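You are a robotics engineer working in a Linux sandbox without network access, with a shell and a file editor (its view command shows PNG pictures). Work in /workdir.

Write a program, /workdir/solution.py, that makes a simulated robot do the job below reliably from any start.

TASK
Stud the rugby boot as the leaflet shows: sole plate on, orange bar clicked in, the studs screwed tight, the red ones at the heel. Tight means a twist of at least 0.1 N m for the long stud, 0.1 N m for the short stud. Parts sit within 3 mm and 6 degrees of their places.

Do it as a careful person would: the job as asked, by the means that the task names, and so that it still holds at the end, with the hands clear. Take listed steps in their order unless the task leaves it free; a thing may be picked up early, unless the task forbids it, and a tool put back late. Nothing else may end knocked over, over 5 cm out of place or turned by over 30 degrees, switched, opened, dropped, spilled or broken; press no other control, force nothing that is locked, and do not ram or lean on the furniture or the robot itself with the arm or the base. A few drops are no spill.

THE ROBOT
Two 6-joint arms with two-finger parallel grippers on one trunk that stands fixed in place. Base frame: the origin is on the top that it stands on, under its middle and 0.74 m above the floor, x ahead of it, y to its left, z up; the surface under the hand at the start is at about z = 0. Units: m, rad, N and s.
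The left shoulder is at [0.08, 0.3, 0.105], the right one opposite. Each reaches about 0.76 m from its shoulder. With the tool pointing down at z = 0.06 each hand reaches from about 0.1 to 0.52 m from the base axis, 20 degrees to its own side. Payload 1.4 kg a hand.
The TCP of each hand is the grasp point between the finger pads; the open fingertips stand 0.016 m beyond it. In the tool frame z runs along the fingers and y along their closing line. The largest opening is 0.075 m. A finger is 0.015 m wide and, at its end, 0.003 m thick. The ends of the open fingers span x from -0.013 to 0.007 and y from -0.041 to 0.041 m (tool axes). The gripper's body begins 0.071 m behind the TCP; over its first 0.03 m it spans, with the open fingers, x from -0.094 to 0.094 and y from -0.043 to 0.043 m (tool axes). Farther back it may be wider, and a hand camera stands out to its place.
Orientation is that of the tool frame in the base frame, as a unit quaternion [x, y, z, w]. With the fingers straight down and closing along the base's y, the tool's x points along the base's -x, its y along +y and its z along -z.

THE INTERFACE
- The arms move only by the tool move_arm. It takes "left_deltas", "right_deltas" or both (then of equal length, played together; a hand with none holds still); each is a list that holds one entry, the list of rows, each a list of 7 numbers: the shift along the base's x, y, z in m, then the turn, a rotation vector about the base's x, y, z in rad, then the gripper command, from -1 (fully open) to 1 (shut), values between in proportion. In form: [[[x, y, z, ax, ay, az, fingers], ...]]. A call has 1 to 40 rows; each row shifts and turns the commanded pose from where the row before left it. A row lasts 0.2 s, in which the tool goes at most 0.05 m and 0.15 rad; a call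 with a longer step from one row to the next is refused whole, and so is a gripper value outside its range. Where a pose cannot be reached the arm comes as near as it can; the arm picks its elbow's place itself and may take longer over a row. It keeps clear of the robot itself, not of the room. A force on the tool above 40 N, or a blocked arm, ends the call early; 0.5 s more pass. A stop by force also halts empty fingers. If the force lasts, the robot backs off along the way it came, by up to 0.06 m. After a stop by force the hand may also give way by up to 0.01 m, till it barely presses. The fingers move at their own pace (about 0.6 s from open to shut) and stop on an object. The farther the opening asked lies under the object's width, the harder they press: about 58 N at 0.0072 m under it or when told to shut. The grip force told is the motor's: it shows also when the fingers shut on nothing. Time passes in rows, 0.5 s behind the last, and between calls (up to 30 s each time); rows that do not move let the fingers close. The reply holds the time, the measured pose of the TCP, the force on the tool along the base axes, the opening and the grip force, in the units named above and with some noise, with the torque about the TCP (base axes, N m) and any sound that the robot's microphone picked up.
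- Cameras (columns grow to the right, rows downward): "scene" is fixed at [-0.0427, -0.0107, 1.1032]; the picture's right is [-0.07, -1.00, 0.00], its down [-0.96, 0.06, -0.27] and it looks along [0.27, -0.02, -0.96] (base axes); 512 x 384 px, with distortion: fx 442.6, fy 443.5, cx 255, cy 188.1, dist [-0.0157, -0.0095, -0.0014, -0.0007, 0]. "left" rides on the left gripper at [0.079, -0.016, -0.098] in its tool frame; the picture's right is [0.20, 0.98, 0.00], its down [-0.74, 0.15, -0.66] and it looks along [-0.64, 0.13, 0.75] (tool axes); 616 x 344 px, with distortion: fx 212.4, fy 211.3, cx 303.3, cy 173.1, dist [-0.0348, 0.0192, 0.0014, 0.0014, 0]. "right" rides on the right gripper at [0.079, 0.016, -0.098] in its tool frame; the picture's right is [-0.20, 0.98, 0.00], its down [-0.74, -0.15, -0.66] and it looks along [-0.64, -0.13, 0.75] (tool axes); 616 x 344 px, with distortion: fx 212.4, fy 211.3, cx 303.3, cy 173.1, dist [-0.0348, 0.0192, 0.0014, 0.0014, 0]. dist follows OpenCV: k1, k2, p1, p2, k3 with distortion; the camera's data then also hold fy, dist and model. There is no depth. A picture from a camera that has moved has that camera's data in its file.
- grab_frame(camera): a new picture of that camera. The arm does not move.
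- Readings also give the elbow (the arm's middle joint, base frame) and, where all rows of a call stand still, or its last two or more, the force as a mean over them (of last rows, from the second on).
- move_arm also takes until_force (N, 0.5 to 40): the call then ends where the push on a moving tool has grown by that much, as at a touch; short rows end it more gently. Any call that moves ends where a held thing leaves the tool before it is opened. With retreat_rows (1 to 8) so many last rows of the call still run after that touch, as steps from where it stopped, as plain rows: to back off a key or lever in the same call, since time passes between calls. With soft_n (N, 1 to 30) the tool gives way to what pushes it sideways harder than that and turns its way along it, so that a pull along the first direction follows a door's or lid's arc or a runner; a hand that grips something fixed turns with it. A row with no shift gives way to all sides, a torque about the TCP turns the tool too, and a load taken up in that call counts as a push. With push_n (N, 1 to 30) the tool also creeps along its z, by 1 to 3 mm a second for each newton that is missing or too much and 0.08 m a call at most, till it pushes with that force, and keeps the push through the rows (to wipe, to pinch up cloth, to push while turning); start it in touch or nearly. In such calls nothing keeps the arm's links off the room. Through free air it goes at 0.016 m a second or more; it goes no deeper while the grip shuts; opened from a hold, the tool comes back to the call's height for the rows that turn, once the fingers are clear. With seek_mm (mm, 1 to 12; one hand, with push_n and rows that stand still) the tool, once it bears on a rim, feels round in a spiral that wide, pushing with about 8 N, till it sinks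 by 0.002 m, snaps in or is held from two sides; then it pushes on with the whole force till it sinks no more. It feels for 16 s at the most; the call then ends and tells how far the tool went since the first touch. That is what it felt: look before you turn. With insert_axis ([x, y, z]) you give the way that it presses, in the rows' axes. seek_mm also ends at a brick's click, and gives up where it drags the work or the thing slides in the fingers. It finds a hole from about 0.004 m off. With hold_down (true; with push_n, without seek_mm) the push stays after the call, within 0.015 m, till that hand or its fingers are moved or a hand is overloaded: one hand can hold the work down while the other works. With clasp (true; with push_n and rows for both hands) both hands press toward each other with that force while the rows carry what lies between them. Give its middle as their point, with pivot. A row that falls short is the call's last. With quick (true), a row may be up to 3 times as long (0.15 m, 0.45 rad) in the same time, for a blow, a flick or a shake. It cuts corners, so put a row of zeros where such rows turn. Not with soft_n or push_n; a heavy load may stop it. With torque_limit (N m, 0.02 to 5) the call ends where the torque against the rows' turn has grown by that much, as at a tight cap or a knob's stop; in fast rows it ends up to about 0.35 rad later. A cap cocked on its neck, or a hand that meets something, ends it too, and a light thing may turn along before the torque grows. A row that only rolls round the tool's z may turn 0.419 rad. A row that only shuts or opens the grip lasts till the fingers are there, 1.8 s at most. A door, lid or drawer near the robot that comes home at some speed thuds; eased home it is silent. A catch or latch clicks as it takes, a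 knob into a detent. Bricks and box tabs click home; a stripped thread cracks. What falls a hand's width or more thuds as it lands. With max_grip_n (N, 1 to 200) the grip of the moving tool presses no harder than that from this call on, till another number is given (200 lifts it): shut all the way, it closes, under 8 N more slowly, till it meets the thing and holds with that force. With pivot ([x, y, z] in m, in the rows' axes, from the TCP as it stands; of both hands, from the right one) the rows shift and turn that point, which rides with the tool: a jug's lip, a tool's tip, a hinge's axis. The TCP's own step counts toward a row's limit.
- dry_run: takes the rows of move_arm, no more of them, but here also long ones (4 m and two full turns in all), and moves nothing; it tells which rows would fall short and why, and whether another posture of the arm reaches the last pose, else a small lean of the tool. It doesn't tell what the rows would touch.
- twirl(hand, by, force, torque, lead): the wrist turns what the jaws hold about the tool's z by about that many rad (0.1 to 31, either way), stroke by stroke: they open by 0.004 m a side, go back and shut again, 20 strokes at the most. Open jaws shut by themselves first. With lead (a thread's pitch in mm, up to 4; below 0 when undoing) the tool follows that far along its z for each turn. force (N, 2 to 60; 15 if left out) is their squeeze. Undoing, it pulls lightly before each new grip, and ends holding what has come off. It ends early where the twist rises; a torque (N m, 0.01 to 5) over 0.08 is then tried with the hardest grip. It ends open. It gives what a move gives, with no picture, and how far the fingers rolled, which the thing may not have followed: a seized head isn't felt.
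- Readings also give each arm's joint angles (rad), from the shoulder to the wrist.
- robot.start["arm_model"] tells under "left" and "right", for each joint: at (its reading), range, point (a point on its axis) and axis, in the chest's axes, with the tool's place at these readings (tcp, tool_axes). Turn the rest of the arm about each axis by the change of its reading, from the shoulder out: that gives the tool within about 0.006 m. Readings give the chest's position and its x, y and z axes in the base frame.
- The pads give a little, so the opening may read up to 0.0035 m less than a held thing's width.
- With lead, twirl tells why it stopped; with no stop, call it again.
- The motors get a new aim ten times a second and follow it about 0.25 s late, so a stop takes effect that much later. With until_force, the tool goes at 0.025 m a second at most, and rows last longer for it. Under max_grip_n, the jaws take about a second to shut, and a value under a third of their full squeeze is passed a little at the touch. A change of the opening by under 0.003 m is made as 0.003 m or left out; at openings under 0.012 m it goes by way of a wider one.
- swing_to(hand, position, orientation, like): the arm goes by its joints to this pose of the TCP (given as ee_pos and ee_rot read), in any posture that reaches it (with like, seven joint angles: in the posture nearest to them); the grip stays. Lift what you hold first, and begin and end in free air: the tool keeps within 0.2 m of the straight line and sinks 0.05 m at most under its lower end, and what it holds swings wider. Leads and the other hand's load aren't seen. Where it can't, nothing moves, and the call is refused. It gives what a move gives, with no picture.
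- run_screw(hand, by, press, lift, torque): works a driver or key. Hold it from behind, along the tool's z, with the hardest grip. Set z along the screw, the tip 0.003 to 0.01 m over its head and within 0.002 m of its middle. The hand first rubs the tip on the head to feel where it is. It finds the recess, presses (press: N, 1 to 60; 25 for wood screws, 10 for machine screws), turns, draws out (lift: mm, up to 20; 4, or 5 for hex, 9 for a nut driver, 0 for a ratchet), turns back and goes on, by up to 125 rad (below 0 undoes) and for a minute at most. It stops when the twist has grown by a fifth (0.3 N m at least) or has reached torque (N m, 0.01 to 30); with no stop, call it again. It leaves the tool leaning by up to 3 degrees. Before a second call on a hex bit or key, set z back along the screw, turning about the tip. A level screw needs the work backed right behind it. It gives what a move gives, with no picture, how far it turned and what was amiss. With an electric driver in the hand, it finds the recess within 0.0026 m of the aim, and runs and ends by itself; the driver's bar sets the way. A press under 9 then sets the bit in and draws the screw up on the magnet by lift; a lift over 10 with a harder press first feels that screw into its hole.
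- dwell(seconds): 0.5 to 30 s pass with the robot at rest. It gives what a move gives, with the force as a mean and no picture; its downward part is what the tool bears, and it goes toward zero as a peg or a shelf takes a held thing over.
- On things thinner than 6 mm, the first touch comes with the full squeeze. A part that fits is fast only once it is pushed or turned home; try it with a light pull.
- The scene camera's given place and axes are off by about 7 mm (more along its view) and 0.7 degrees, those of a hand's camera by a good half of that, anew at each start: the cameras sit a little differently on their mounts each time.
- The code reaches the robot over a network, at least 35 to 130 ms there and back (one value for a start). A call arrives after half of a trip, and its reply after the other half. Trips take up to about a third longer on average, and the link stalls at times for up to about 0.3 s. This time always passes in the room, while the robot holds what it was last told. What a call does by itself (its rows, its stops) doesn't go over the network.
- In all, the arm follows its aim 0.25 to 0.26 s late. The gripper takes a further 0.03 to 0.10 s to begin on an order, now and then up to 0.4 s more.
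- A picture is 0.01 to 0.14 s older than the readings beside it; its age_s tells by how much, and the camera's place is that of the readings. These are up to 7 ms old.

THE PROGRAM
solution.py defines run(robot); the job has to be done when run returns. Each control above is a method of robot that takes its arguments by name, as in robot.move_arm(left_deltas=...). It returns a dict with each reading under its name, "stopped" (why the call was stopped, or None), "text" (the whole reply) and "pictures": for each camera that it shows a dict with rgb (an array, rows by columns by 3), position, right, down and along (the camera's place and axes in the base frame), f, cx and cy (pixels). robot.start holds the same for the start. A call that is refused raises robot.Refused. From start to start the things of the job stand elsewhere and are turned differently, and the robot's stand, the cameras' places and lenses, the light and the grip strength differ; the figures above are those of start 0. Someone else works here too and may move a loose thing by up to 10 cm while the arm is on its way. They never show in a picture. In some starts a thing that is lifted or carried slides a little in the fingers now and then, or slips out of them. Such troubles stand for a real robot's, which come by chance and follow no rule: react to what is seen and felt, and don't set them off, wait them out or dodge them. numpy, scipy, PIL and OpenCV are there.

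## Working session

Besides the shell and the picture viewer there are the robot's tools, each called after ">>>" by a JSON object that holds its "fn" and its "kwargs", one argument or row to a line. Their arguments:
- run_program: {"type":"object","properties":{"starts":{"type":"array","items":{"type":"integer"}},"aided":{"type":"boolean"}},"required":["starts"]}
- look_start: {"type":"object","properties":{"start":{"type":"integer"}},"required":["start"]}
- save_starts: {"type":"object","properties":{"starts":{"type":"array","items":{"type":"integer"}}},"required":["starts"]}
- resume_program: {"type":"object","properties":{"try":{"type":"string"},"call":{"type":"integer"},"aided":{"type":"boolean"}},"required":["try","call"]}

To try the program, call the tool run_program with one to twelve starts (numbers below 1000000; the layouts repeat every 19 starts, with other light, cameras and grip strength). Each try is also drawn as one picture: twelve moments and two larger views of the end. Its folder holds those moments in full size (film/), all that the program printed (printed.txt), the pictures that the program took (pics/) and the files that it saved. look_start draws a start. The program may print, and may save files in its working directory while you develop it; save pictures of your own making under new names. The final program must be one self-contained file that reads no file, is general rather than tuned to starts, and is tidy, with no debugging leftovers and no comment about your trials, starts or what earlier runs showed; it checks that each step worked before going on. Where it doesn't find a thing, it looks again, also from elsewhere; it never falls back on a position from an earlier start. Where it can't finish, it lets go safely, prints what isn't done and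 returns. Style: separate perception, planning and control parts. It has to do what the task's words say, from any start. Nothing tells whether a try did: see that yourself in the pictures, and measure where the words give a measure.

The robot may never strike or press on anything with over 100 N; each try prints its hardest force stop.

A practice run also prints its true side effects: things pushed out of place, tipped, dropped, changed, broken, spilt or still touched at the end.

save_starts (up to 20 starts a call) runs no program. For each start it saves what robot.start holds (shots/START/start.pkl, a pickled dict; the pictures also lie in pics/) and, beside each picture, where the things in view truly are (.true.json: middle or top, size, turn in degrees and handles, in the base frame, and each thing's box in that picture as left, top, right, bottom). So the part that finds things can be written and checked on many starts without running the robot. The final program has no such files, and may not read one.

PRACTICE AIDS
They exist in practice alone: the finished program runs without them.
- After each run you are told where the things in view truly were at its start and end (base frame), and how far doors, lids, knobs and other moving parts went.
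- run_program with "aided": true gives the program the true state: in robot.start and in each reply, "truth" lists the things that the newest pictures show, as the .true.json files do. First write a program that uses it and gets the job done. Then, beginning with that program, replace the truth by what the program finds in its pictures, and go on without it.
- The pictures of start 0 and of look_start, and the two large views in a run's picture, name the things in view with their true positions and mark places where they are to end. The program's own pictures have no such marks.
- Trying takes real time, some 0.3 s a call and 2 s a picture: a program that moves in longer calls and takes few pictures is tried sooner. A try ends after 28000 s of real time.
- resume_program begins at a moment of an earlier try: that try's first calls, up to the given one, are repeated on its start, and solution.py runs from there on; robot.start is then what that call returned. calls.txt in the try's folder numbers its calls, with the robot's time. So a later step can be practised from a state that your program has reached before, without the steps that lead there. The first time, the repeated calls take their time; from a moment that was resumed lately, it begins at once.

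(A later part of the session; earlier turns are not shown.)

```bash
cd /workdir && ls && cat mk && cat parts.txt && wc -l dev/p*.py && cat dev/p9_grips.py
```

```text
dev
final.py
mk
mkx
parts.txt
pics
runs
shots
solution.py
start0
tmp
#!/bin/bash
cd /workdir; cat $(cat parts.txt) dev/dbg.py "$@" > solution.py; python -c "import solution"
dev/p0_geom.py dev/p2_calib.py dev/p3_vision.py dev/p4_parts.py dev/p4b_spots.py dev/p5_map.py dev/p7_scene.py dev/p1_plan.py dev/p9_grips.py dev/p6_arm.py dev/p8_job.py
   123 dev/p0_geom.py
    89 dev/p1_plan.py
   243 dev/p2_calib.py
   295 dev/p3_vision.py
    88 dev/p4_parts.py
   169 dev/p4b_spots.py
    77 dev/p5_map.py
   266 dev/p6_arm.py
   293 dev/p7_scene.py
   528 dev/p8_job.py
   344 dev/p9_grips.py
  2515 total

# ======================================================================================
# Planning: where to look from, how to grip and where to put down
# ======================================================================================

LEANS = np.radians(np.arange(-35, 85, 5))
YAWS = np.radians(np.arange(0, 360, 10))
OPENINGS = {"plate": 0.025, "bar": 0.032, "long": 0.032, "short": 0.032}
STROKE_OPENING = 0.028
# Where the fingertips reach on the plate and on the bar, and how high above a stud's seat or the table.
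GRIP_POINTS = {"plate": MM * np.array([-37, -1.1, -4.5]), "bar": MM * np.array([0, 0, 7.5])}
RAILS = np.outer([-0.0145, 0.0145], Y)          # beside the slot; only there has the plate two parallel faces
TIP_HEIGHT = 0.0022
STROKE_HEIGHT = 0.0038          # lower, they are wedged between stud and plate; higher, they slide off the hex
STUD_PINCH = 0.008 * Z
ENTERED = SHANK - 0.002          # height of a stud's seat over the plate when its thread begins to catch
CATCH, STROKE = np.radians(40), np.radians(60)
GOOD_EASE = 0.45


@dataclass
class Move:
    """How an arm takes a thing, and the tool's pose where it leaves it: in its seat, or on the table on the way."""
    arm: object
    take: np.ndarray
    opening: float
    leave: np.ndarray
    merit: float
    final: bool = True


@dataclass
class Screwing:
    """A stud in its hole: a yaw at which the fingers face its flats, how far they turned it, how often missed it."""
    kind: str
    hole: np.ndarray
    flats: float
    turned: float = 0.0
    misses: int = 0

    @property
    def height(self):
        return max(ENTERED - PITCH * self.turned / (2 * np.pi), 0)

    def tool(self, centre, yaw, lean):
        return pinching(centre + (STROKE_HEIGHT + 0.5 * self.height) * Z, tool_axes(yaw, lean))

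    def facing(self, yaw):
        """The yaw that faces two flats and leaves most of a stroke that may begin at `yaw`."""
        return yaw + 0.1 - (yaw + 0.1 - self.flats) % STROKE


def yaw_of(tool):
    return heading(np.cross(tool[:3, 1], Z))


def footing(part):
    """A frame at the point that the fingertips reach when they grip a thing, with x along the thing."""
    if part.kind == "plate":
        return part.T @ pose(GRIP_POINTS["plate"])
    if part.kind == "bar":
        point = apply(part.T, GRIP_POINTS[part.kind])
        return flat_pose(*point[:2], heading(part.T[:, 0]), point[2])
    if part.on_end:
        return pose(part.T[:3, 3] + TIP_HEIGHT * Z)
    return flat_pose(*apply(part.T, STUD_PINCH)[:2], heading(part.T[:, 2]), part.ground + TIP_HEIGHT)


def worst_in_turn(ease, turn):
    """For each of YAWS (last axis), the least ease on a clockwise turn from it."""
    return np.min([np.roll(ease, k, axis=-1) for k in range(round(turn / YAWS[1]) + 1)], axis=0)


def takes(part, direct=True):
    """Tool poses that grip a thing, with their openings and awkwardness. Only `direct` ones can seat it."""
    leans, usual = LEANS[LEANS < 0.9], OPENINGS[part.kind]
    ways = [(point, yaw, 0, usual, 0) for point in (RAILS if part.kind == "plate" else [0 * Z])
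            for yaw in ((0, np.pi) if part.kind in GRIP_POINTS else (0,))]
    if part.kind == "plate" and not direct:
        ways += [((a + b) / 2 - GRIP_POINTS["plate"] * (1, 1, 0), heading(a - b) + side, 0, norm(a - b) - 0.003, 0.6)
                 for a, b in (HOLES[[2, 4]], HOLES[[3, 5]]) for side in (-np.pi / 2, np.pi / 2)]
    elif part.kind == "bar" and not direct:
        ways = [(slide * X + (0.013 * abs(roll) - 0.005) * Z, yaw + skew, roll, usual,
                 8 * abs(slide) + abs(roll) + abs(skew))
                for slide in (0, -0.02, 0.02) for yaw in (0, np.pi)
                for skew in (0, -0.25, 0.25) for roll in (0, -0.2, 0.2)]
    elif part.kind in STUD_LENGTH and part.on_end:
        ways = [(0 * Z, yaw, 0, usual, 0) for yaw in YAWS]
        leans = LEANS[abs(LEANS - 0.57) < 0.14] if direct else leans
    elif not direct:
        ways = [(0.015 * abs(roll) * Z - 0.002 * X + slide * direction(yaw), yaw, roll,
                 usual + 0.008 * (abs(np.sin(yaw)) > 0.6),
                 0.2 * abs(np.sin(yaw)) + 0.3 * abs(np.sin(2 * yaw)) + abs(roll) + 30 * abs(slide))
                for yaw in np.radians(np.arange(0, 360, 15))
                for roll in 0.15 * np.arange(-2, 3) for slide in (0, -0.004, 0.004)]
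    found = [(footing(part) @ pinching(point, rot(roll * direction(yaw)) @ tool_axes(yaw, lean)), opening, awkward)
             for point, yaw, roll, opening, awkward in ways for lean in leans]
    return [np.array(column) for column in zip(*found)]


def rightings(part):
    """Like `takes`, for an upset thing; and with each grip the pose that tips the thing most of a quarter turn back."""
    point, found = apply(part.T, 0.004 * Z), []
    for yaw in heading(part.T[:, 0]) + np.array([-np.pi / 2, np.pi / 2]) if part.kind == "bar" else YAWS:
        for leans in itertools.permutations((-0.5, -0.35, 0.7, 0.85), 2):
            take, hold = (at(point, tool_axes(yaw, lean)) for lean in leans)
            take = shifted(take, max(part.ground + TIP_HEIGHT - lowest(take), 0) * Z)
            tipped = hold @ inv(take) @ part.T
            floor = min(apply(tipped, PIECES[part.kind].model.corners)[:, 2].min(), lowest(hold) - TIP_HEIGHT)
            if tipped[2, 2] - part.T[2, 2] > 0.6:
                found.append((take, 0.072 if part.kind == "bar" else OPENINGS[part.kind],
                              1.35 - abs(leans[0] - leans[1]), shifted(hold, (part.ground - floor) * Z)))
    return [np.array(column) for column in zip(*found)]


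def varied(tools, merit, count):
    """The indices of the best of some poses, without those that are turned much like a better one."""
    chosen, merit = [], merit.copy()
    while len(chosen) < count and merit.max() > 0:
        chosen.append(merit.argmax())
        merit[(tools[:, :3, :3] * tools[chosen[-1], :3, :3]).sum((1, 2)) > 1 + 2 * np.cos(0.16)] = 0
    return chosen


class Planner:
    """Chooses viewpoints and grips in the scene as it is known; grips that failed count for less."""

    def __init__(self, scene):
        self.scene, self.arms, self.failed = scene, scene.arms, []
        self.leeway = 0.0          # how far a finger may push small loose things aside

    def obstacles(self, arm, part=None, resting=False):
        """All that an arm must keep clear of, but for one thing. The other arm may be taken as `resting`."""
        boxes = [box.shrunk(self.leeway * (name == "holder")) for name, own in self.scene.furniture().items()
                 if not (part and name == part.kind) for box in own]
        other = next(other for other in self.arms if other is not arm)
        shape, q = other.shape(), other.rest if resting else other.q
        foot = [top - depth * Z for top in (other.chain.base, other.chain.frames(q)[0][0])
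                for depth in (0, 0.025, 0.05)]
        centres, radii = [*shape.balls(q[None])[0], *foot], [*(shape.radii + 0.02), *[0.066] * len(foot)]
        for kind, spots in self.scene.spots.items():
            for point in spots:
                if not (part and kind == part.kind and norm((point - part.middle)[:2]) < PIECES[kind].radius):
                    centres.append(point)
                    radii.append(PIECES[kind].radius - self.leeway)
        return boxes + [Balls(centres, radii)]

    def ease(self, arm, tools, openings, part=None, **options):
        obstacles, openings = self.obstacles(arm, part, True), np.broadcast_to(openings, tools.shape[:-2])
        ease = np.zeros(openings.shape)
        for opening in np.unique(openings):
            ease[openings == opening] = arm.shape(opening, ()).ease(tools[openings == opening], obstacles, **options)
        for move in self.failed:
            apart = norm((tools - move.take)[..., :3, 3]) / 0.04 + norm((tools - move.take)[..., :3, 2]) / 0.3
            ease *= 1 - 0.6 * np.exp(-apart ** 2) * (move.arm is arm)
        return ease

    def viewpoint(self, arm, point, distance, side=None, slant=0.45):
        """Joints that have the camera look at a point, as nearly as may be toward `side` and this far off the
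        vertical, with what they cost."""
        lens, obstacles = arm.calibration.lens(), self.obstacles(arm, resting=True)
        spots = [apply(lens, distance * far * np.array([0, -0.3, 0.954])) for far in (1, 1.25, 1.6)]
        poses = np.array([at(point, tool_axes(yaw, lean), spot)
                          for spot in spots for yaw in YAWS[::2] for lean in LEANS[::2]])
        q = arm.motors(poses)
        easy = (arm.chain.slack(q) > 0.06) & (abs(q[:, 0]) < 1.9)
        poses, q = poses[easy], q[easy]
        if not len(q):
            return None, np.inf
        way = point - (poses @ lens)[:, :3, 3]
        far, way = norm(way), way / norm(way)[:, None]
        sight = point - way[:, None] * np.linspace(0.045, distance, 12)[:, None]
        cost = abs(np.arccos(-way[:, 2]) - slant) + norm((q - arm.q) * JOINT_WEIGHT) + 2 * (far / distance - 1)
        cost += 0 if side is None else 0.5 * abs(wrap(np.arctan2(way[:, 1], way[:, 0]) - side))
        cost += 5 * (np.min([obstacle.distance(sight).min(1) for obstacle in obstacles], axis=0) < 0.012)
        cost[arm.shape(FULL_OPENING, ()).clearance(q, obstacles) < 0.015] = np.inf
        return q[cost.argmin()], cost.min()

    def entries(self, arm, hole):
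        """For each of LEANS, the best pose in which to set a stud in a hole and turn it till it catches."""
        tools = np.array([[at(hole + ENTERED * Z + STUD_PINCH, tool_axes(yaw, lean)) for yaw in YAWS]
                          for lean in LEANS])
        ease = worst_in_turn(self.ease(arm, tools, OPENINGS["long"], rises=(0, 0.05)), CATCH)
        ease *= 0.7 + 0.1 * np.maximum(worst_in_turn(ease, YAWS[1]) + np.roll(ease, -1, axis=1), 0)
        return tools[np.arange(len(LEANS)), ease.argmax(1)], ease.max(1)

    def stroke(self, arm, hole):
        """The yaw and lean at which to begin the strokes that screw a stud down, and their ease."""
        leans = LEANS[abs(LEANS - 0.6) < 0.2]
        tools = np.array([[pinching(hole + STROKE_HEIGHT * Z, tool_axes(yaw, lean)) for yaw in YAWS] for lean in leans])
        ease = worst_in_turn(self.ease(arm, tools, STROKE_OPENING), STROKE + 2 * YAWS[1])
        swing = np.nan_to_num(abs(arm.motors(np.roll(tools, 4, axis=1))[..., 4]))
        i, k = np.unravel_index((ease - 0.3 * swing - abs(leans - 0.55)[:, None]).argmax(), ease.shape)
        return YAWS[k] - YAWS[1], leans[i], ease[i, k]

    def next_faces(self, part, move):
        """A grip on an upright stud, turned from its corners toward its flats as far as is easy."""
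        angles = np.radians([0, -20, 20, -30, 30])
        tools = np.array([turned(move.take, angle * Z, part.middle) for angle in angles])
        return tools[(self.ease(move.arm, tools, move.opening, part).clip(0, GOOD_EASE) * angles ** 2).argmax()]

    def seating(self, arm, part, tools, seat, entries):
        """For grips on a thing, the tool's poses with the thing in its seat, and their merit."""
        if part.kind in GRIP_POINTS:
            seats = [seat, seat @ flat_pose(0, 0, np.pi)][:2 if part.kind == "bar" else 1]
            leaves = np.array([T @ inv(part.T) @ tools for T in seats])
            ease = self.ease(arm, leaves, OPENINGS[part.kind], part if part.kind == "plate" else None, rises=(0, 0.05))
            ease *= 1 - 0.6 * abs(np.arcsin(tools[:, 2, 0]) + 0.45)
            return leaves[ease.argmax(0), np.arange(len(tools))], ease.max(0)
        axis = part.T[:3, 2] @ tools[:, :3, :3]
        lean = np.arctan2(-axis[:, 0], -axis[:, 2])
        merit = np.interp(lean, LEANS, entries[1], -1, -1) * (1 - 0.6 * abs(lean - 0.55)).clip(0.1)
        return entries[0][abs(lean[:, None] - LEANS).argmin(1)], merit

    def direct(self, arm, parts, seat, entries):
        """For each of several poses of a thing, the best move that takes it straight to its seat."""
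        tools, openings, _ = takes(parts[0])
        leaves, merit = self.seating(arm, parts[0], tools, seat, entries)
        keep = merit >= min(0, merit.max())
        tools = np.array([part.T for part in parts])[:, None] @ inv(parts[0].T) @ tools[keep]
        ease = self.ease(arm, tools, openings[keep], parts[0])
        total = np.minimum(ease, merit[keep]) * (0.7 + 0.1 * (ease + merit[keep]).clip(0))
        return [Move(arm, own[k], openings[keep][k], leaves[keep][k], row[k])
                for own, row, k in zip(tools, total, total.argmax(1))]

    def stagings(self, part):
        """The thing as it would lie in free places of the bench, turned in all ways."""
        obstacles, places = self.obstacles(self.arms[0], part, True), []
        if part.kind == "plate":
            lying, outline = pose(PLATE_THICKNESS * Z), np.c_[PLATE_OUTLINE, np.zeros(len(PLATE_OUTLINE))]
            room, cell, yaws = 0.015, 0.02, YAWS
        else:
            bottom = apply(part.T, PIECES[part.kind].model.corners)[:, 2].min()
            lying, outline = pose((*-part.middle[:2], -bottom)) @ part.T, np.zeros((1, 3))
            room, cell, yaws = PIECES[part.kind].radius + 0.035, 0.045, YAWS[::3]
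        grid = plan_grid(((0.14, 0.65), (-0.495, 0.5)), cell).reshape(-1, 3)
        for yaw in yaws:
            rims = grid[:, None] + apply(flat_pose(0, 0, yaw) @ lying, outline)
            gap = np.min([obstacle.distance(rims) for obstacle in obstacles], axis=0)
            free = (gap > room) & self.scene.on_bench(rims, 2 * room)
            places += [Part(part.kind, flat_pose(x, y, yaw) @ lying, 0) for x, y, _ in grid[free.all(1)]]
        return places

    def shift(self, part, places, onward, tools, openings, awkward, holds=None):
        """The best move that takes a thing by one of these grips to one of these places, each with its merit."""
        order, holds = np.argsort(-onward)[:600 if part.kind == "plate" else 150], tools if holds is None else holds
        carries, best = np.array([places[i].T for i in order]).reshape(-1, 4, 4) @ inv(part.T), None
        for arm in self.arms if places else ():
            ease = self.ease(arm, tools, openings, part) * (1 - np.minimum(awkward, 0.8))
            for k in varied(tools, ease, 16):
                leaves = carries @ holds[k]
                merits = np.array([self.ease(arm, leaves, openings[k], part), onward[order], 0 * order + ease[k]])
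                merit = 0.1 * merits.min(0) * (3 + merits.sum(0).clip(0) / 2 - 2 * norm((leaves - tools[k])[:, :3, 3]))
                if best is None or merit.max() > best.merit:
                    best = Move(arm, tools[k], openings[k], leaves[merit.argmax()], merit.max(), False)
        return best

    def moves(self, part, seat):
        """Moves that bring a thing to its seat or, if those are hard, to a place from where they are easier.
        It is not sure how a small part lies on the plate, so that one goes to the table first."""
        entries = {arm: None if part.kind in GRIP_POINTS else self.entries(arm, seat[:3, 3]) for arm in self.arms}
        stray = part.kind in PIECES and part.ground > ALOFT
        moves = [self.direct(arm, [part], seat, entries[arm])[0] for arm in self.arms if not stray]
        if stray or max(move.merit for move in moves) < GOOD_EASE:
            places = self.stagings(part)
            onward = np.max([[move.merit for move in self.direct(arm, [part] + places, seat, entries[arm])[1:]]
                             for arm in self.arms], axis=0)
            moves.append(self.shift(part, places, onward, *takes(part, direct=False)))
        return moves

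    def tippings(self, part):
        """Moves that tip an upset thing back or, if those are hard, bring it to a place where they are easier."""
        places, ways = self.stagings(part), rightings(part)
        moves = [self.shift(part, places, 1 + 0.01 * np.sin(np.arange(len(places))), *ways)]
        if moves[0] is None or moves[0].merit < 0.5 * GOOD_EASE:
            tools = np.array([place.T for place in places]).reshape(-1, 1, 4, 4) @ inv(part.T) @ ways[0]
            onward = np.max([self.ease(arm, tools, ways[1], part).max(1) for arm in self.arms], axis=0)
            moves.append(self.shift(part, places, onward, *takes(part, direct=False)))
        return moves

    def move(self, part, seat):
        """The best next move for a thing on its way to its seat; None if there is none. The plate may be seen
        a little too low to be gripped clear of the table, so it is planned for as lying on it."""
        lift = max(MM - part.ground, 0) if part.kind == "plate" else 0
        part = Part(part.kind, shifted(part.T, lift * Z), part.ground + lift)
        for self.leeway in (0, 0.004, 0.008):
            moves = self.tippings(part) if part.upset else self.moves(part, seat)
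            moves = [move for move in moves if move and move.merit > 0]
            if moves:
                break
        self.leeway = 0.0
        for move in moves:
            move.take = shifted(move.take, -lift * Z)
        return max(moves, key=lambda move: move.merit, default=None)


def facing_like(seen, part):
    """A bar is the same either way round; this turns it to face as it did before."""
    if seen.kind == "bar" and seen.T[:3, 0] @ part.T[:3, 0] < 0:
        seen.T = seen.T @ flat_pose(0, 0, np.pi)
    return seen


def centred(held, kind):
    """A thing's pose in the tool frame once the fingers have squared it up between them."""
    point = GRIP_POINTS.get(kind, STUD_PINCH)
    if kind == "plate":
        point = min(point + RAILS, key=lambda rail: abs(apply(held, rail)[1]))
    up = held[:3, 2] * (1, 0, 1)
    if norm(up) < 0.9 or (kind in GRIP_POINTS and abs(held[1, 1]) < 0.9):
        return held
    across = Y * (np.sign(held[1, 1]) if kind in GRIP_POINTS else 1)
    R = np.column_stack([np.cross(across, up / norm(up)), across, up / norm(up)])
    return at(apply(held, point) * (1, 0, 1), R, point)


def load_balls(kind, held):
    """Balls round a thing in the hand."""
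    if kind == "plate":
        centres, radius = np.c_[PLATE_OUTLINE, np.full(len(PLATE_OUTLINE), -0.002)][::2], 0.006
    elif kind == "bar":
        centres, radius = np.array([(x, 0, 0.006) for x in (-0.024, -0.012, 0, 0.012, 0.024)]), 0.009
    else:
        centres, radius = np.outer([0.001, 0.012], Z), 0.01
    return np.c_[apply(held, centres), np.full(len(centres), radius)]


class HoleSearch:
    """Where a hole may lie round its expected place, given the taps that missed it. Its place is least sure
    in the direction in which the camera looks."""

    CATCHES = 0.0011          # how near a tap has to be

    def __init__(self, yaw, doubt):
        steps = np.arange(-0.012, 0.0121, 0.00025)
        self.offsets = np.stack(np.meshgrid(steps, steps, [0.0], indexing="ij"), axis=-1)[:, :, 0]
        self.belief = (1 + norm(self.offsets @ rot(yaw * Z) / (doubt, 0.0008 + 0.1 * doubt, 1)) ** 2 / 5) ** -3.5

    def missed(self, offset, surely):
        self.belief *= 1 - surely / (1 + (norm((self.offsets - offset)[..., :2]) / self.CATCHES) ** 6)

    def likeliest(self):
        chance = cv2.GaussianBlur(self.belief, (0, 0), 2.5)
        return self.offsets[np.unravel_index(chance.argmax(), chance.shape)]
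```

```bash
cd /workdir && cat dev/p8_job.py
```

```text
# ======================================================================================
# Control: fetching things
# ======================================================================================

# Joint vectors of the left arm with the hand above everything and its camera on the table.
OVERVIEWS = np.array([(-0.5, -0.4, 1.33, 1.5, 0, 0), (-0.35, 0, 1.15, 1.5, -0.7, 1.9),
                      (0.35, -0.2, 1.3, 1.5, -0.5, 1.8), (-0.7, -0.2, 1.2, 1.5, 0.6, -1.8)])
HOVER = 0.04
SIGHT = {"plate": 0.26, "bar": 0.17, "long": 0.17, "short": 0.17}          # from how far a thing is looked at
WIDTHS = {"plate": (0.011, 0.052), "bar": (0.011, 0.062), "long": (0.013, 0.031), "short": (0.013, 0.027)}
NAMES = {"plate": "sole plate", "bar": "orange bar", "long": "red stud", "short": "grey stud"}


class Carried(NamedTuple):
    """A thing in hand: as it lay, the move that took it, and its pose in the tool frame."""
    part: Part
    move: Move
    held: np.ndarray


class Anchored(Trouble):
    """A stud that seemed loose has dropped into a hole, and the thread holds it."""

    def __init__(self, point, flats):
        super().__init__("a stud is caught in the wrong hole")
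        self.point, self.flats = point, flats


def note(*a):
    pass


class Handler:
    """Looks for things, picks them up and lays them down, one arm at a time."""

    def __init__(self, robot):
        self.arms = [Arm(robot, hand) for hand in HANDS]
        self.scene = Scene(robot, self.arms)
        self.planner = Planner(self.scene)
        self.carried, self.turn = None, 0
        self.slips = dict.fromkeys(NAMES, 0)          # in how many more searches the boot is looked at first

    def rest(self, arm):
        if not arm.resting:
            arm.travel(arm.rest, self.planner.obstacles(arm))

    def park(self):
        for arm in self.arms:
            self.rest(arm)

    def go(self, arm, goal, part=None):
        """Take an arm to a joint vector, with the other arm out of its way."""
        self.rest(next(other for other in self.arms if other is not arm))
        arm.travel(goal, self.planner.obstacles(arm, part))

    def hover(self, arm, T, height=HOVER, part=None):
        self.go(arm, arm.motors(shifted(T, height * Z)), part)

    def look(self, arm):
        view = self.scene.look(arm)
        self.scene.refresh(view, empty=not len(arm.load))
        return view

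    def go_look(self, point, distance, arms=None, **how):
        """A picture of a point by the arm that gets it most easily; None if neither can."""
        options = [(arm, *self.planner.viewpoint(arm, point, distance, **how)) for arm in arms or self.arms]
        arm, goal, cost = min(options, key=lambda option: option[2])
        if not np.isfinite(cost):
            return None
        arm.open(FULL_OPENING)
        self.go(arm, goal)
        return self.look(arm)

    def overview(self):
        """Pictures of the whole table, each time from somewhat different places. The arms begin and end at rest."""
        views, phase = [self.scene.look()], np.sin(2.4 * self.turn)
        sway = np.array([0.15 * phase, 0, 0, -0.07 * abs(phase), 0, 0])
        self.turn += 1
        for arm in self.arms:
            arm.open(FULL_OPENING)
            for q in OVERVIEWS + sway:
                arm.drive(paced(arm.chain, [arm.q, q * MIRROR[arm.hand]], 0.04), rest=2)
                views.append(self.scene.look(arm))
            arm.drive(paced(arm.chain, [arm.q, arm.rest], 0.04))
        return views

    def survey(self):
        """Find the large things, and look at the boot from all sides."""
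        for arm in self.arms:
            if not arm.resting:
                lifted = np.minimum(arm.q, [9, -0.25, 9, 9, 9, 9])
                arm.drive(paced(arm.chain, [arm.q, lifted, arm.rest], 0.035))
        for _ in range(3):
            self.scene.take_in(self.overview())
            if len(self.scene.things) == len(KINDS):
                break
        if "boot" not in self.scene.things:
            raise Trouble("the boot is not in sight")
        for arm in self.arms[::-1]:
            for side in (-1.2, 0.8):
                self.go_look(self.scene.frame("boot")[:3, 3], 0.24, [arm], side=side * MIRROR[arm.hand][0], slant=0.8)

    def strays(self, kind, clearness):
        """Places on the boot at which a thing shows; for a small one, toe, heel and middle are looked at in turn."""
        for x in (0,) if kind == "plate" else (0.07, -0.085, 0):
            view = self.go_look(apply(self.scene.frame("boot"), x * X), SIGHT[kind], side=2.4 * self.turn, slant=0.3)
            if view and kind != "plate":
                yield from self.scene.strays(view, kind, clearness)
            elif view and self.scene.plate_on_boot(view):
                yield from self.scene.places(kind)

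    def nooks(self, kind):
        """Places round the boot's foot, hidden from afar, at which a small part shows."""
        for y, x in itertools.product((0.08, -0.08), (0.08, -0.08)) if kind in PIECES else ():
            point = apply(self.scene.frame("boot"), np.array([x, y, -0.134]))
            view = self.go_look(point, 0.22, slant=0.2)
            yield from self.scene.spots_near(view, kind, point)[:2] if view else ()

    def leads(self, kind):
        """Places at which to look for a thing: on the boot if it slipped there, those known, those that new
        overviews show, and then on and round the boot."""
        if self.slips[kind]:
            self.slips[kind] -= 1
            yield from self.strays(kind, CLEAR)
            self.slips[kind] = 0
        yield from self.scene.places(kind)
        for search in (self.nooks(kind), self.strays(kind, FAINT)):
            note("overview", kind)
            self.park()
            self.scene.take_in_again(self.overview())
            yield from self.scene.places(kind) + self.scene.hints.get(kind, [])
            yield from search

    def find(self, kind):
        """Look closely at the likeliest places of a thing till it is seen."""
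        for point in self.leads(kind):
            view = self.go_look(point, SIGHT[kind])
            part = view and self.scene.inspect(view, kind, point)
            if not part or kind in PIECES:
                self.scene.forget(kind, point)
            if part:
                self.scene.remember(kind, part.middle)
                return part
            note("not there", kind, point)
        raise Trouble(f"no {NAMES[kind]} is in sight")

    def approach(self, part, move):
        """Hover over a thing and look again. Returns it as it is now, and whether the move still suits it."""
        move.arm.open(move.opening)
        self.hover(move.arm, move.take, part=part)
        seen = self.scene.inspect(self.look(move.arm), part.kind, part.middle, part)
        if seen is None:
            note("gone", part)
            return self.find(part.kind), False
        seen = facing_like(seen, part)
        change = untwist(inv(footing(part)) @ footing(seen))
        move.take = footing(seen) @ inv(footing(part)) @ move.take
        return seen, norm(change[:3]) < 0.008 and norm(change[3:]) < 0.2 and norm(seen.T[:3, 2] - part.T[:3, 2]) < 0.3

    def close_on(self, part, move):
        """Bring the fingers down round a thing and shut them. Returns its pose in the tool frame."""
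        arm, T = move.arm, part.T
        arm.line(shifted(move.take, 0.009 * Z))
        arm.settle(move.take, [PINCH], 0.008, 0.0012, 3)
        low = part.kind in STUD_LENGTH and footing(part)[2, 3] < part.ground + 2 * TIP_HEIGHT
        if low and (part.on_end or move.take[2, 0] > 0.2):
            arm.line(shifted(move.take, -0.004 * Z), 0.004, touching=True)
            floor = lowest(arm.tool) - (footing(part)[2, 3] - TIP_HEIGHT)
            T = shifted(T, np.clip(floor, -0.004, 0.004) * Z)
            note("floor", floor)
        else:
            arm.line(move.take, 0.004)
            arm.settle(move.take, [PINCH], 0, 0.002, 2)
        if part.kind == "plate":
            arm.sink(shifted(move.take, -0.001 * Z))
        note("at part", part, apply(arm.tool, PINCH) - apply(move.take, PINCH))
        arm.grip(0, STUD_GRIP if part.kind in STUD_LENGTH else FULL_GRIP)
        note("gripped", arm.opening)
        return centred(inv(arm.tool) @ T, part.kind)

    def pick(self, part, move):
        """Grip a thing and lift it. A stud sits firmer by its flats, so an upright one is not taken by its corners."""
        arm, held = move.arm, self.close_on(part, move)
        if part.kind in STUD_LENGTH and part.on_end and move.final and arm.opening > ON_CORNERS:
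            arm.grip(move.opening)
            move.take = self.planner.next_faces(part, move)
            held = self.close_on(part, move)
        if not WIDTHS[part.kind][0] < arm.opening < WIDTHS[part.kind][1]:
            self.let_go(arm, move.opening)
            raise Trouble(f"the fingers missed the {NAMES[part.kind]}")
        if part.kind in STUD_LENGTH and part.ground > ALOFT and arm.anchored():
            stud = Anchored(part.middle, arm.facing())
            self.let_go(arm, move.opening)
            raise stud
        self.scene.forget(part.kind, part.middle)
        arm.load, self.carried = load_balls(part.kind, held), Carried(part, move, held)
        arm.rise(HOVER, 0.008)

    def let_go(self, arm, opening):
        arm.load, self.carried = (), None
        arm.grip(opening)
        arm.rise(HOVER, 0.01)

    def put_down(self, T):
        """Lay what is carried down with the tool in pose T."""
        part, move, held = self.carried
        arm = move.arm
        self.hover(arm, T)
        arm.line(shifted(T, 0.006 * Z))
        arm.line(shifted(T, -0.002 * Z), 0.003, touching=True)
        part = Part(part.kind, arm.tool @ held, 0.0)
        if part.kind == "plate":
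            self.scene.place_plate(part.T)
        self.scene.remember(part.kind, part.middle)
        self.let_go(arm, move.opening)
        self.look(arm)

    def fetch(self, part, seat):
        """Get a thing in hand with a grip that can put it in its seat, a pose that `seat()` tells."""
        kind = part.kind
        for _ in range(8):
            move = self.planner.move(part, seat())
            note("plan", part, move)
            try:
                if move is None:
                    raise Trouble(f"there is no way to grip the {NAMES[kind]}")
                if kind == "plate" and move.final and not self.scene.covered():
                    self.hover(move.arm, move.leave)
                    self.look(move.arm)
                part, suits = self.approach(part, move)
                if not suits:
                    continue
                self.pick(part, move)
            except Trouble:
                self.planner.failed += [move] if move else []
                self.scene.remember(kind, part.middle, first=False)
                raise
            if move.final:
                return move
            self.put_down(move.leave)
            part = self.find(kind)
        raise Trouble(f"the {NAMES[kind]} could not be taken")

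    def present(self, insist=False):
        """Hold what is carried over its seat and look at both. Returns its pose in the tool frame; if it isn't seen
        clearly, the last one known will do unless told to `insist`."""
        part, move, held = self.carried
        arm = move.arm
        self.hover(arm, move.leave, HOVER + 0.01)
        if part.kind == "plate":
            seen = self.scene.plate_in_hand(self.scene.look(arm), held)
        else:
            first = self.look(arm)
            arm.line(shifted(move.leave, 0.03 * Z))
            seen = self.scene.part_in_hand([first, self.look(arm)], part.kind, held)
        note("in hand", part.kind, held, held if seen is None and not insist else seen, arm.tool)
        if seen is not None:
            self.carried = Carried(part, move, seen)
        elif insist:
            raise Trouble(f"the {NAMES[part.kind]} does not sit right in the fingers")
        return self.carried.held

    def recover(self):
        """After trouble: put what is in hand back where it was, or else let go of it low down, and get clear."""
        self.turn += 1
        move = self.carried and self.carried.move
        if move and not len(move.arm.load):
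            self.slips[self.carried.part.kind] += 3 * self.scene.over_boot(move.arm.tool[:3, 3])
        elif move:
            try:
                move.arm.rise(0.02)
                self.put_down(move.take)
            except Trouble:
                move.arm.lower(max(apply(move.arm.tool, PINCH)[2] - 0.02, 0.001), step=0.01, until_force=10)
        self.carried = None
        for arm in self.arms:
            if not arm.resting:
                self.let_go(arm, max(arm.opening + 0.012, STROKE_OPENING))
                self.rest(arm)


# ======================================================================================
# Control: the job
# ======================================================================================

BAR_SEAT = pose(SLOT - PLATE_THICKNESS * Z)
STUDS = ("long", "long", "short", "short", "short", "short")          # for HOLES, from heel to toe
TWIST = 0.2          # N m, at which a stud counts as tight
IDLE_TWIST = 0.12          # N m, which the wrist's friction shows in a stroke
MOST_TAPS, MOST_STROKES = 14, 130


class Job(Handler):
    """The leaflet's steps. Each raises Trouble unless its result is seen, heard or felt."""

    def __init__(self, robot):
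        super().__init__(robot)
        self.plate_sure, self.screwing = False, None

    def set_in(self, arm, T, spots):
        """Lower the plate over the inserts, where it is in tool pose T, and wiggle it if it catches on them."""
        def height():
            return (apply(arm.tool, spots) - apply(T, spots))[:, 2]

        arm.line(shifted(T, (PLATE_THICKNESS + 0.004) * Z), 0.008)
        arm.settle(T, spots, PLATE_THICKNESS + 0.003, 0.0005, 6)
        note("hover", arm.landing(T, spots)[0].mean(0))
        arm.lower(height().mean() + 0.003, step=0.002)
        note("lowered", (apply(arm.tool, spots) - apply(T, spots)).mean(0), height())
        for size in (0.002, 0.003, 0.004, 0.005):
            if height().max() < 0.45 * PLATE_THICKNESS:
                break
            level, middle = shifted(T, height().mean() * Z), apply(T, spots).mean(0)
            sway = [turned(shifted(level, size * direction(angle)), 3 * size * np.sin(1.5 * angle) * Z, middle)
                    for angle in np.arange(12) * np.pi / 3]
            arm.follow(np.array(sway + [level]), push=-1.5 * Z)
            note("wiggled", (apply(arm.tool, spots) - apply(T, spots)).mean(0), height())

    def fit_plate(self):
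        """A plate that lies on the boot already may have been knocked, so it is judged afresh."""
        if self.scene.covered():
            self.scene.place_plate(self.scene.frame("plate"))
            self.slips["plate"] = 1
        part = self.find("plate")
        if not self.scene.plate_seated():
            move = self.fetch(part, lambda: self.scene.frame("boot"))
            arm, held = move.arm, self.present(insist=True)
            self.set_in(arm, self.scene.frame("boot") @ inv(held), apply(held, HOLES[[0, 1, 4, 5]]))
            self.scene.place_plate(arm.tool @ held)
            self.let_go(arm, move.opening)
            if not (self.scene.plate_on_boot(self.scene.look(arm)) and self.scene.plate_seated()):
                raise Trouble("the sole plate has not dropped over the inserts")
        self.plate_sure = True

    def tuck_in(self, arm, seat, held):
        """Dip one corner of the bar into the slot, slide it into the slot's corner, and lay the bar down.
        Returns whether the slot's side stopped it."""
        seat = facing_like(Part("bar", seat, 0), Part("bar", arm.tool @ held, 0)).T
        end = np.sign(held[0, 0])

        def tool(side, inward, height, pitch, roll):
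            """The tool's pose with the bar's corner so many mm inside and above the slot's, and the bar tilted."""
            corner, R = MM * np.array([30 * end, 7 * side, 0]), rot(end * pitch * Y) @ rot(-side * roll * X)
            shift = MM * np.array([-end * inward[0], -side * inward[1], height])
            return seat @ at(corner + shift, R, corner) @ inv(held)

        side = max((-1, 1), key=lambda side: arm.chain.slack(arm.motors(tool(side, (5, 2), 8, 0.18, 0.12))))
        corner, dipped = apply(held, MM * np.array([30 * end, 7 * side, 0])), tool(side, (5, 2), 5, 0.18, 0.12)
        along, across = end * seat[:3, 0], side * seat[:3, 1]
        arm.line(shifted(dipped, 0.006 * Z), 0.008)
        arm.settle(dipped, [corner], 0.005, 0.0007, 4)
        arm.lower((apply(arm.tool, corner) - apply(dipped, corner))[2] + 0.003, corner)
        last = dipped
        for shape, step, push in ((((4, -0.5), 2, 0.18, 0.12), 0.002, across), (((3, -0.5), 1, 0.18, 0), 0.004, across),
                                  (((-1, 0), 1, 0.18, 0), 0.004, 1.5 * along), (((-1, 0), 1, 0, 0), 0.004, along)):
            T = tool(side, *shape)
            arm.follow(between(last, T, step, corner), push=push - 1.5 * Z, spot=corner)
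            last = T
            if (apply(arm.tool, corner) - apply(T, corner)) @ across > 0.0045:
                return False
        return True

    def fit_bar(self):
        """The bar may knock the plate off its seat, so after a miss the plate is seen to first."""
        def seat():
            return self.scene.frame("plate") @ BAR_SEAT

        if not any(arm.snapped for arm in self.arms):
            if not self.plate_sure:
                self.fit_plate()
            move = self.fetch(self.find("bar"), seat)
            held, self.plate_sure = self.present(), False
            if self.tuck_in(move.arm, seat(), held) or move.arm.snapped:
                move.arm.press(apply(held, 0.002 * Z), 36)
            if not move.arm.snapped:
                raise Trouble("the orange bar has not clicked in")
            self.let_go(move.arm, move.opening)
        self.scene.fitted("bar", seat())
        note("bar done")

    def tap_in(self, arm, T, tip, doubt):
        """Tap with a stud's shank round its place in tool pose T, first beside it for the height.
        Returns whether it has sunk, or been twitched in the fingers, as by the mouth of its hole."""
        search, levels, skids, width = HoleSearch(yaw_of(T), doubt), [], [0 * Z], arm.opening
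        offset, gap = 0.0045 * direction(yaw_of(T) + np.pi / 2), 0.006
        arm.line(shifted(T, offset + gap * Z), 0.008, tip)
        for _ in range(MOST_TAPS):
            target = shifted(T, offset - np.mean(skids, axis=0) + (np.median(levels[:3]) if levels else -0.001) * Z)
            arm.settle(target, [tip], gap, 0.0005 if levels else 0.001, 2)
            aim = arm.landing(target, [tip])[0][0] + apply(target, tip) - apply(T, tip)
            arm.lower((apply(arm.tool, tip) - apply(target, tip))[2] + 0.004, tip)
            spot = apply(arm.tool, tip) - apply(T, tip)
            note("tap", offset[:2], aim[:2], spot, arm.q - arm.aim)
            if arm.opening < width - 0.001 or (levels and spot[2] < np.median(levels[-5:]) - 0.001):
                return True
            levels.append(spot[2])
            skids.append(0.5 * (spot - aim) * (1, 1, 0))
            for place, surely in ((spot, 0.8), ((spot + aim) / 2, 0.6), (offset, 0.3)):
                search.missed(place, surely)
            offset, gap = search.likeliest(), 0.003
            arm.lower(-gap, tip)
        return False

    def catch_thread(self, arm, T, tip):
        """Turn a stud that is in its hole a little way, and try with a light pull whether its thread holds."""
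        point = apply(arm.tool, tip)
        start = at(point, T[:3, :3], tip)
        arm.follow(np.array([turned(start, -angle * Z, point) for angle in np.linspace(0, CATCH, 18)]), push=-2.5 * Z)
        note("turned", apply(arm.tool, tip) - point)
        return arm.anchored()

    def start_stud(self, kind, hole):
        """Set a stud in its hole so that it holds."""
        def seat():
            return self.scene.frame("plate") @ pose(hole)

        move = self.fetch(self.find(kind), seat)
        arm, shaken = move.arm, False
        for doubt in (0.002, 0.004, 0.006):
            held = self.present(insist=shaken)
            tip = apply(held, -SHANK * Z)
            T = at(seat()[:3, 3], tool_axes(yaw_of(move.leave), np.arctan2(-held[0, 2], -held[2, 2])), tip)
            shaken = self.tap_in(arm, T, tip, doubt)
            if shaken and self.catch_thread(arm, T, tip):
                break
            arm.rise(0.015)
        else:
            raise Trouble("the stud's thread does not catch")
        self.screwing = Screwing(kind, hole, arm.facing())
        self.let_go(arm, move.opening)
        note("started")

    def stroke(self, arm, stud, turn, last):
        """Grip a stud and turn it as far as the yaw `last`. Returns whether it is tight."""
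        first = yaw_of(arm.tool)
        stopped = arm.follow(turn(last, 0.14 if stud.height > 0.001 else 0.07), touching=True, grip=0,
                             torque_limit=TWIST, max_grip_n=STUD_GRIP)
        note("stroke", int(round(stud.turned / STROKE)), apply(arm.tool, PINCH) - apply(turn(yaw_of(arm.tool), 1)[-1], PINCH), arm.opening, wrap(yaw_of(arm.tool) - last), bool(stopped))
        if arm.opening < WIDTHS[stud.kind][0]:
            stud.misses += 1
            raise Trouble("the fingers missed the stud")
        tight = stopped or arm.twist > IDLE_TWIST + 0.7 * TWIST
        if tight:
            stopped = arm.follow(turn(yaw_of(arm.tool) - 0.2, 0.03), touching=True, torque_limit=TWIST)
            tight = stopped or arm.twist > IDLE_TWIST + 1.2 * TWIST
            note("tight", bool(tight), wrap(first - yaw_of(arm.tool)))
        stud.flats, stud.turned = arm.facing(), stud.turned + wrap(first - yaw_of(arm.tool))
        return bool(tight)

    def screw_down(self, stud):
        """Turn a stud stroke by stroke till it bears a twist without giving; three times over, if that comes early."""
        centre = apply(self.scene.frame("plate"), stud.hole)
        arm, yaw, lean, _ = max(((arm, *self.planner.stroke(arm, centre)) for arm in self.arms),
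                                key=lambda plan: min(plan[3], 1.2) + 0.3 * (norm(plan[0].q - plan[0].rest) > 0.2))

        def turn(last, step):
            first = yaw_of(arm.tool)
            angles = first + np.linspace(0, wrap(last - first), int(abs(wrap(last - first)) / step) + 2)[1:]
            return np.array([stud.tool(centre, angle, lean) for angle in angles])

        arm.open(STROKE_OPENING)
        self.hover(arm, stud.tool(centre, stud.facing(yaw), lean))
        self.look(arm)
        centre = apply(self.scene.frame("plate"), stud.hole)
        ready = stud.tool(centre, stud.facing(yaw), lean)
        arm.line(shifted(ready, 0.006 * Z), 0.006)
        arm.line(ready, 0.003)
        friction, patience, stalls = arm.friction, 1, 0
        for _ in range(MOST_STROKES):
            miss = apply(arm.tool, PINCH) - apply(stud.tool(centre, yaw_of(arm.tool), lean), PINCH)
            note("ready", int(round(stud.turned / STROKE)), miss)
            if norm(miss / (0.003, 0.003, 0.0017)) > patience:
                arm.follow(turn(yaw - STROKE, 0.14), touching=True)
                patience += 0.2
            else:
                tight = self.stroke(arm, stud, turn, yaw - STROKE)
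                patience, stalls = 1, (stalls + 1) * tight
                if stalls > (0 if stud.height < 0.001 else 2):
                    break
            arm.follow(turn(stud.facing(yaw), 0.14), grip=STROKE_OPENING)
        else:
            raise Trouble("the stud does not get tight")
        arm.friction, arm.offset = friction, np.zeros(6)
        self.scene.fitted(stud.kind, self.scene.frame("plate") @ pose(stud.hole))
        self.let_go(arm, STROKE_OPENING)

    def fit_stud(self, kind, hole):
        """A stud that the fingers keep missing before they have turned it much has left its hole."""
        if self.screwing and self.screwing.misses > 1 and self.screwing.turned < 2 * STROKE:
            self.screwing, self.slips[kind] = None, 3
        try:
            if self.screwing is None:
                self.start_stud(kind, hole)
        except Anchored as stud:
            if norm((stud.point - apply(self.scene.frame("plate"), hole))[:2]) > 0.02:
                raise
            self.screwing = Screwing(kind, hole, stud.flats)
        self.screw_down(self.screwing)
        self.screwing = None

    def attempt(self, step, tries=10):
        """Do a step, and after trouble of any kind do it again. Returns the last trouble if it stays undone."""
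        for _ in range(tries):
            try:
                return step()
            except Exception as trouble:
                last = trouble
                note("trouble", str(trouble) if isinstance(trouble, Trouble) else "BUG " + traceback.format_exc()[-400:])
                    self.recover()
        return last


def run(robot):
    job = Job(robot)
    steps = [("find the boot", job.survey), ("put the sole plate on", job.fit_plate),
             ("click the orange bar in", job.fit_bar)]
    steps += [(f"screw a {NAMES[kind]} tight in hole {k + 1}", functools.partial(job.fit_stud, kind, hole))
              for k, (kind, hole) in enumerate(zip(STUDS, HOLES))]
    for k, (_, step) in enumerate(steps):
        trouble = job.attempt(step)
        if trouble:
            print(f"Stopped: {trouble}. Not done:", "; ".join(name for name, _ in steps[k:]))
            break
    else:
        print("The boot is studded.")
    job.attempt(job.park)
```

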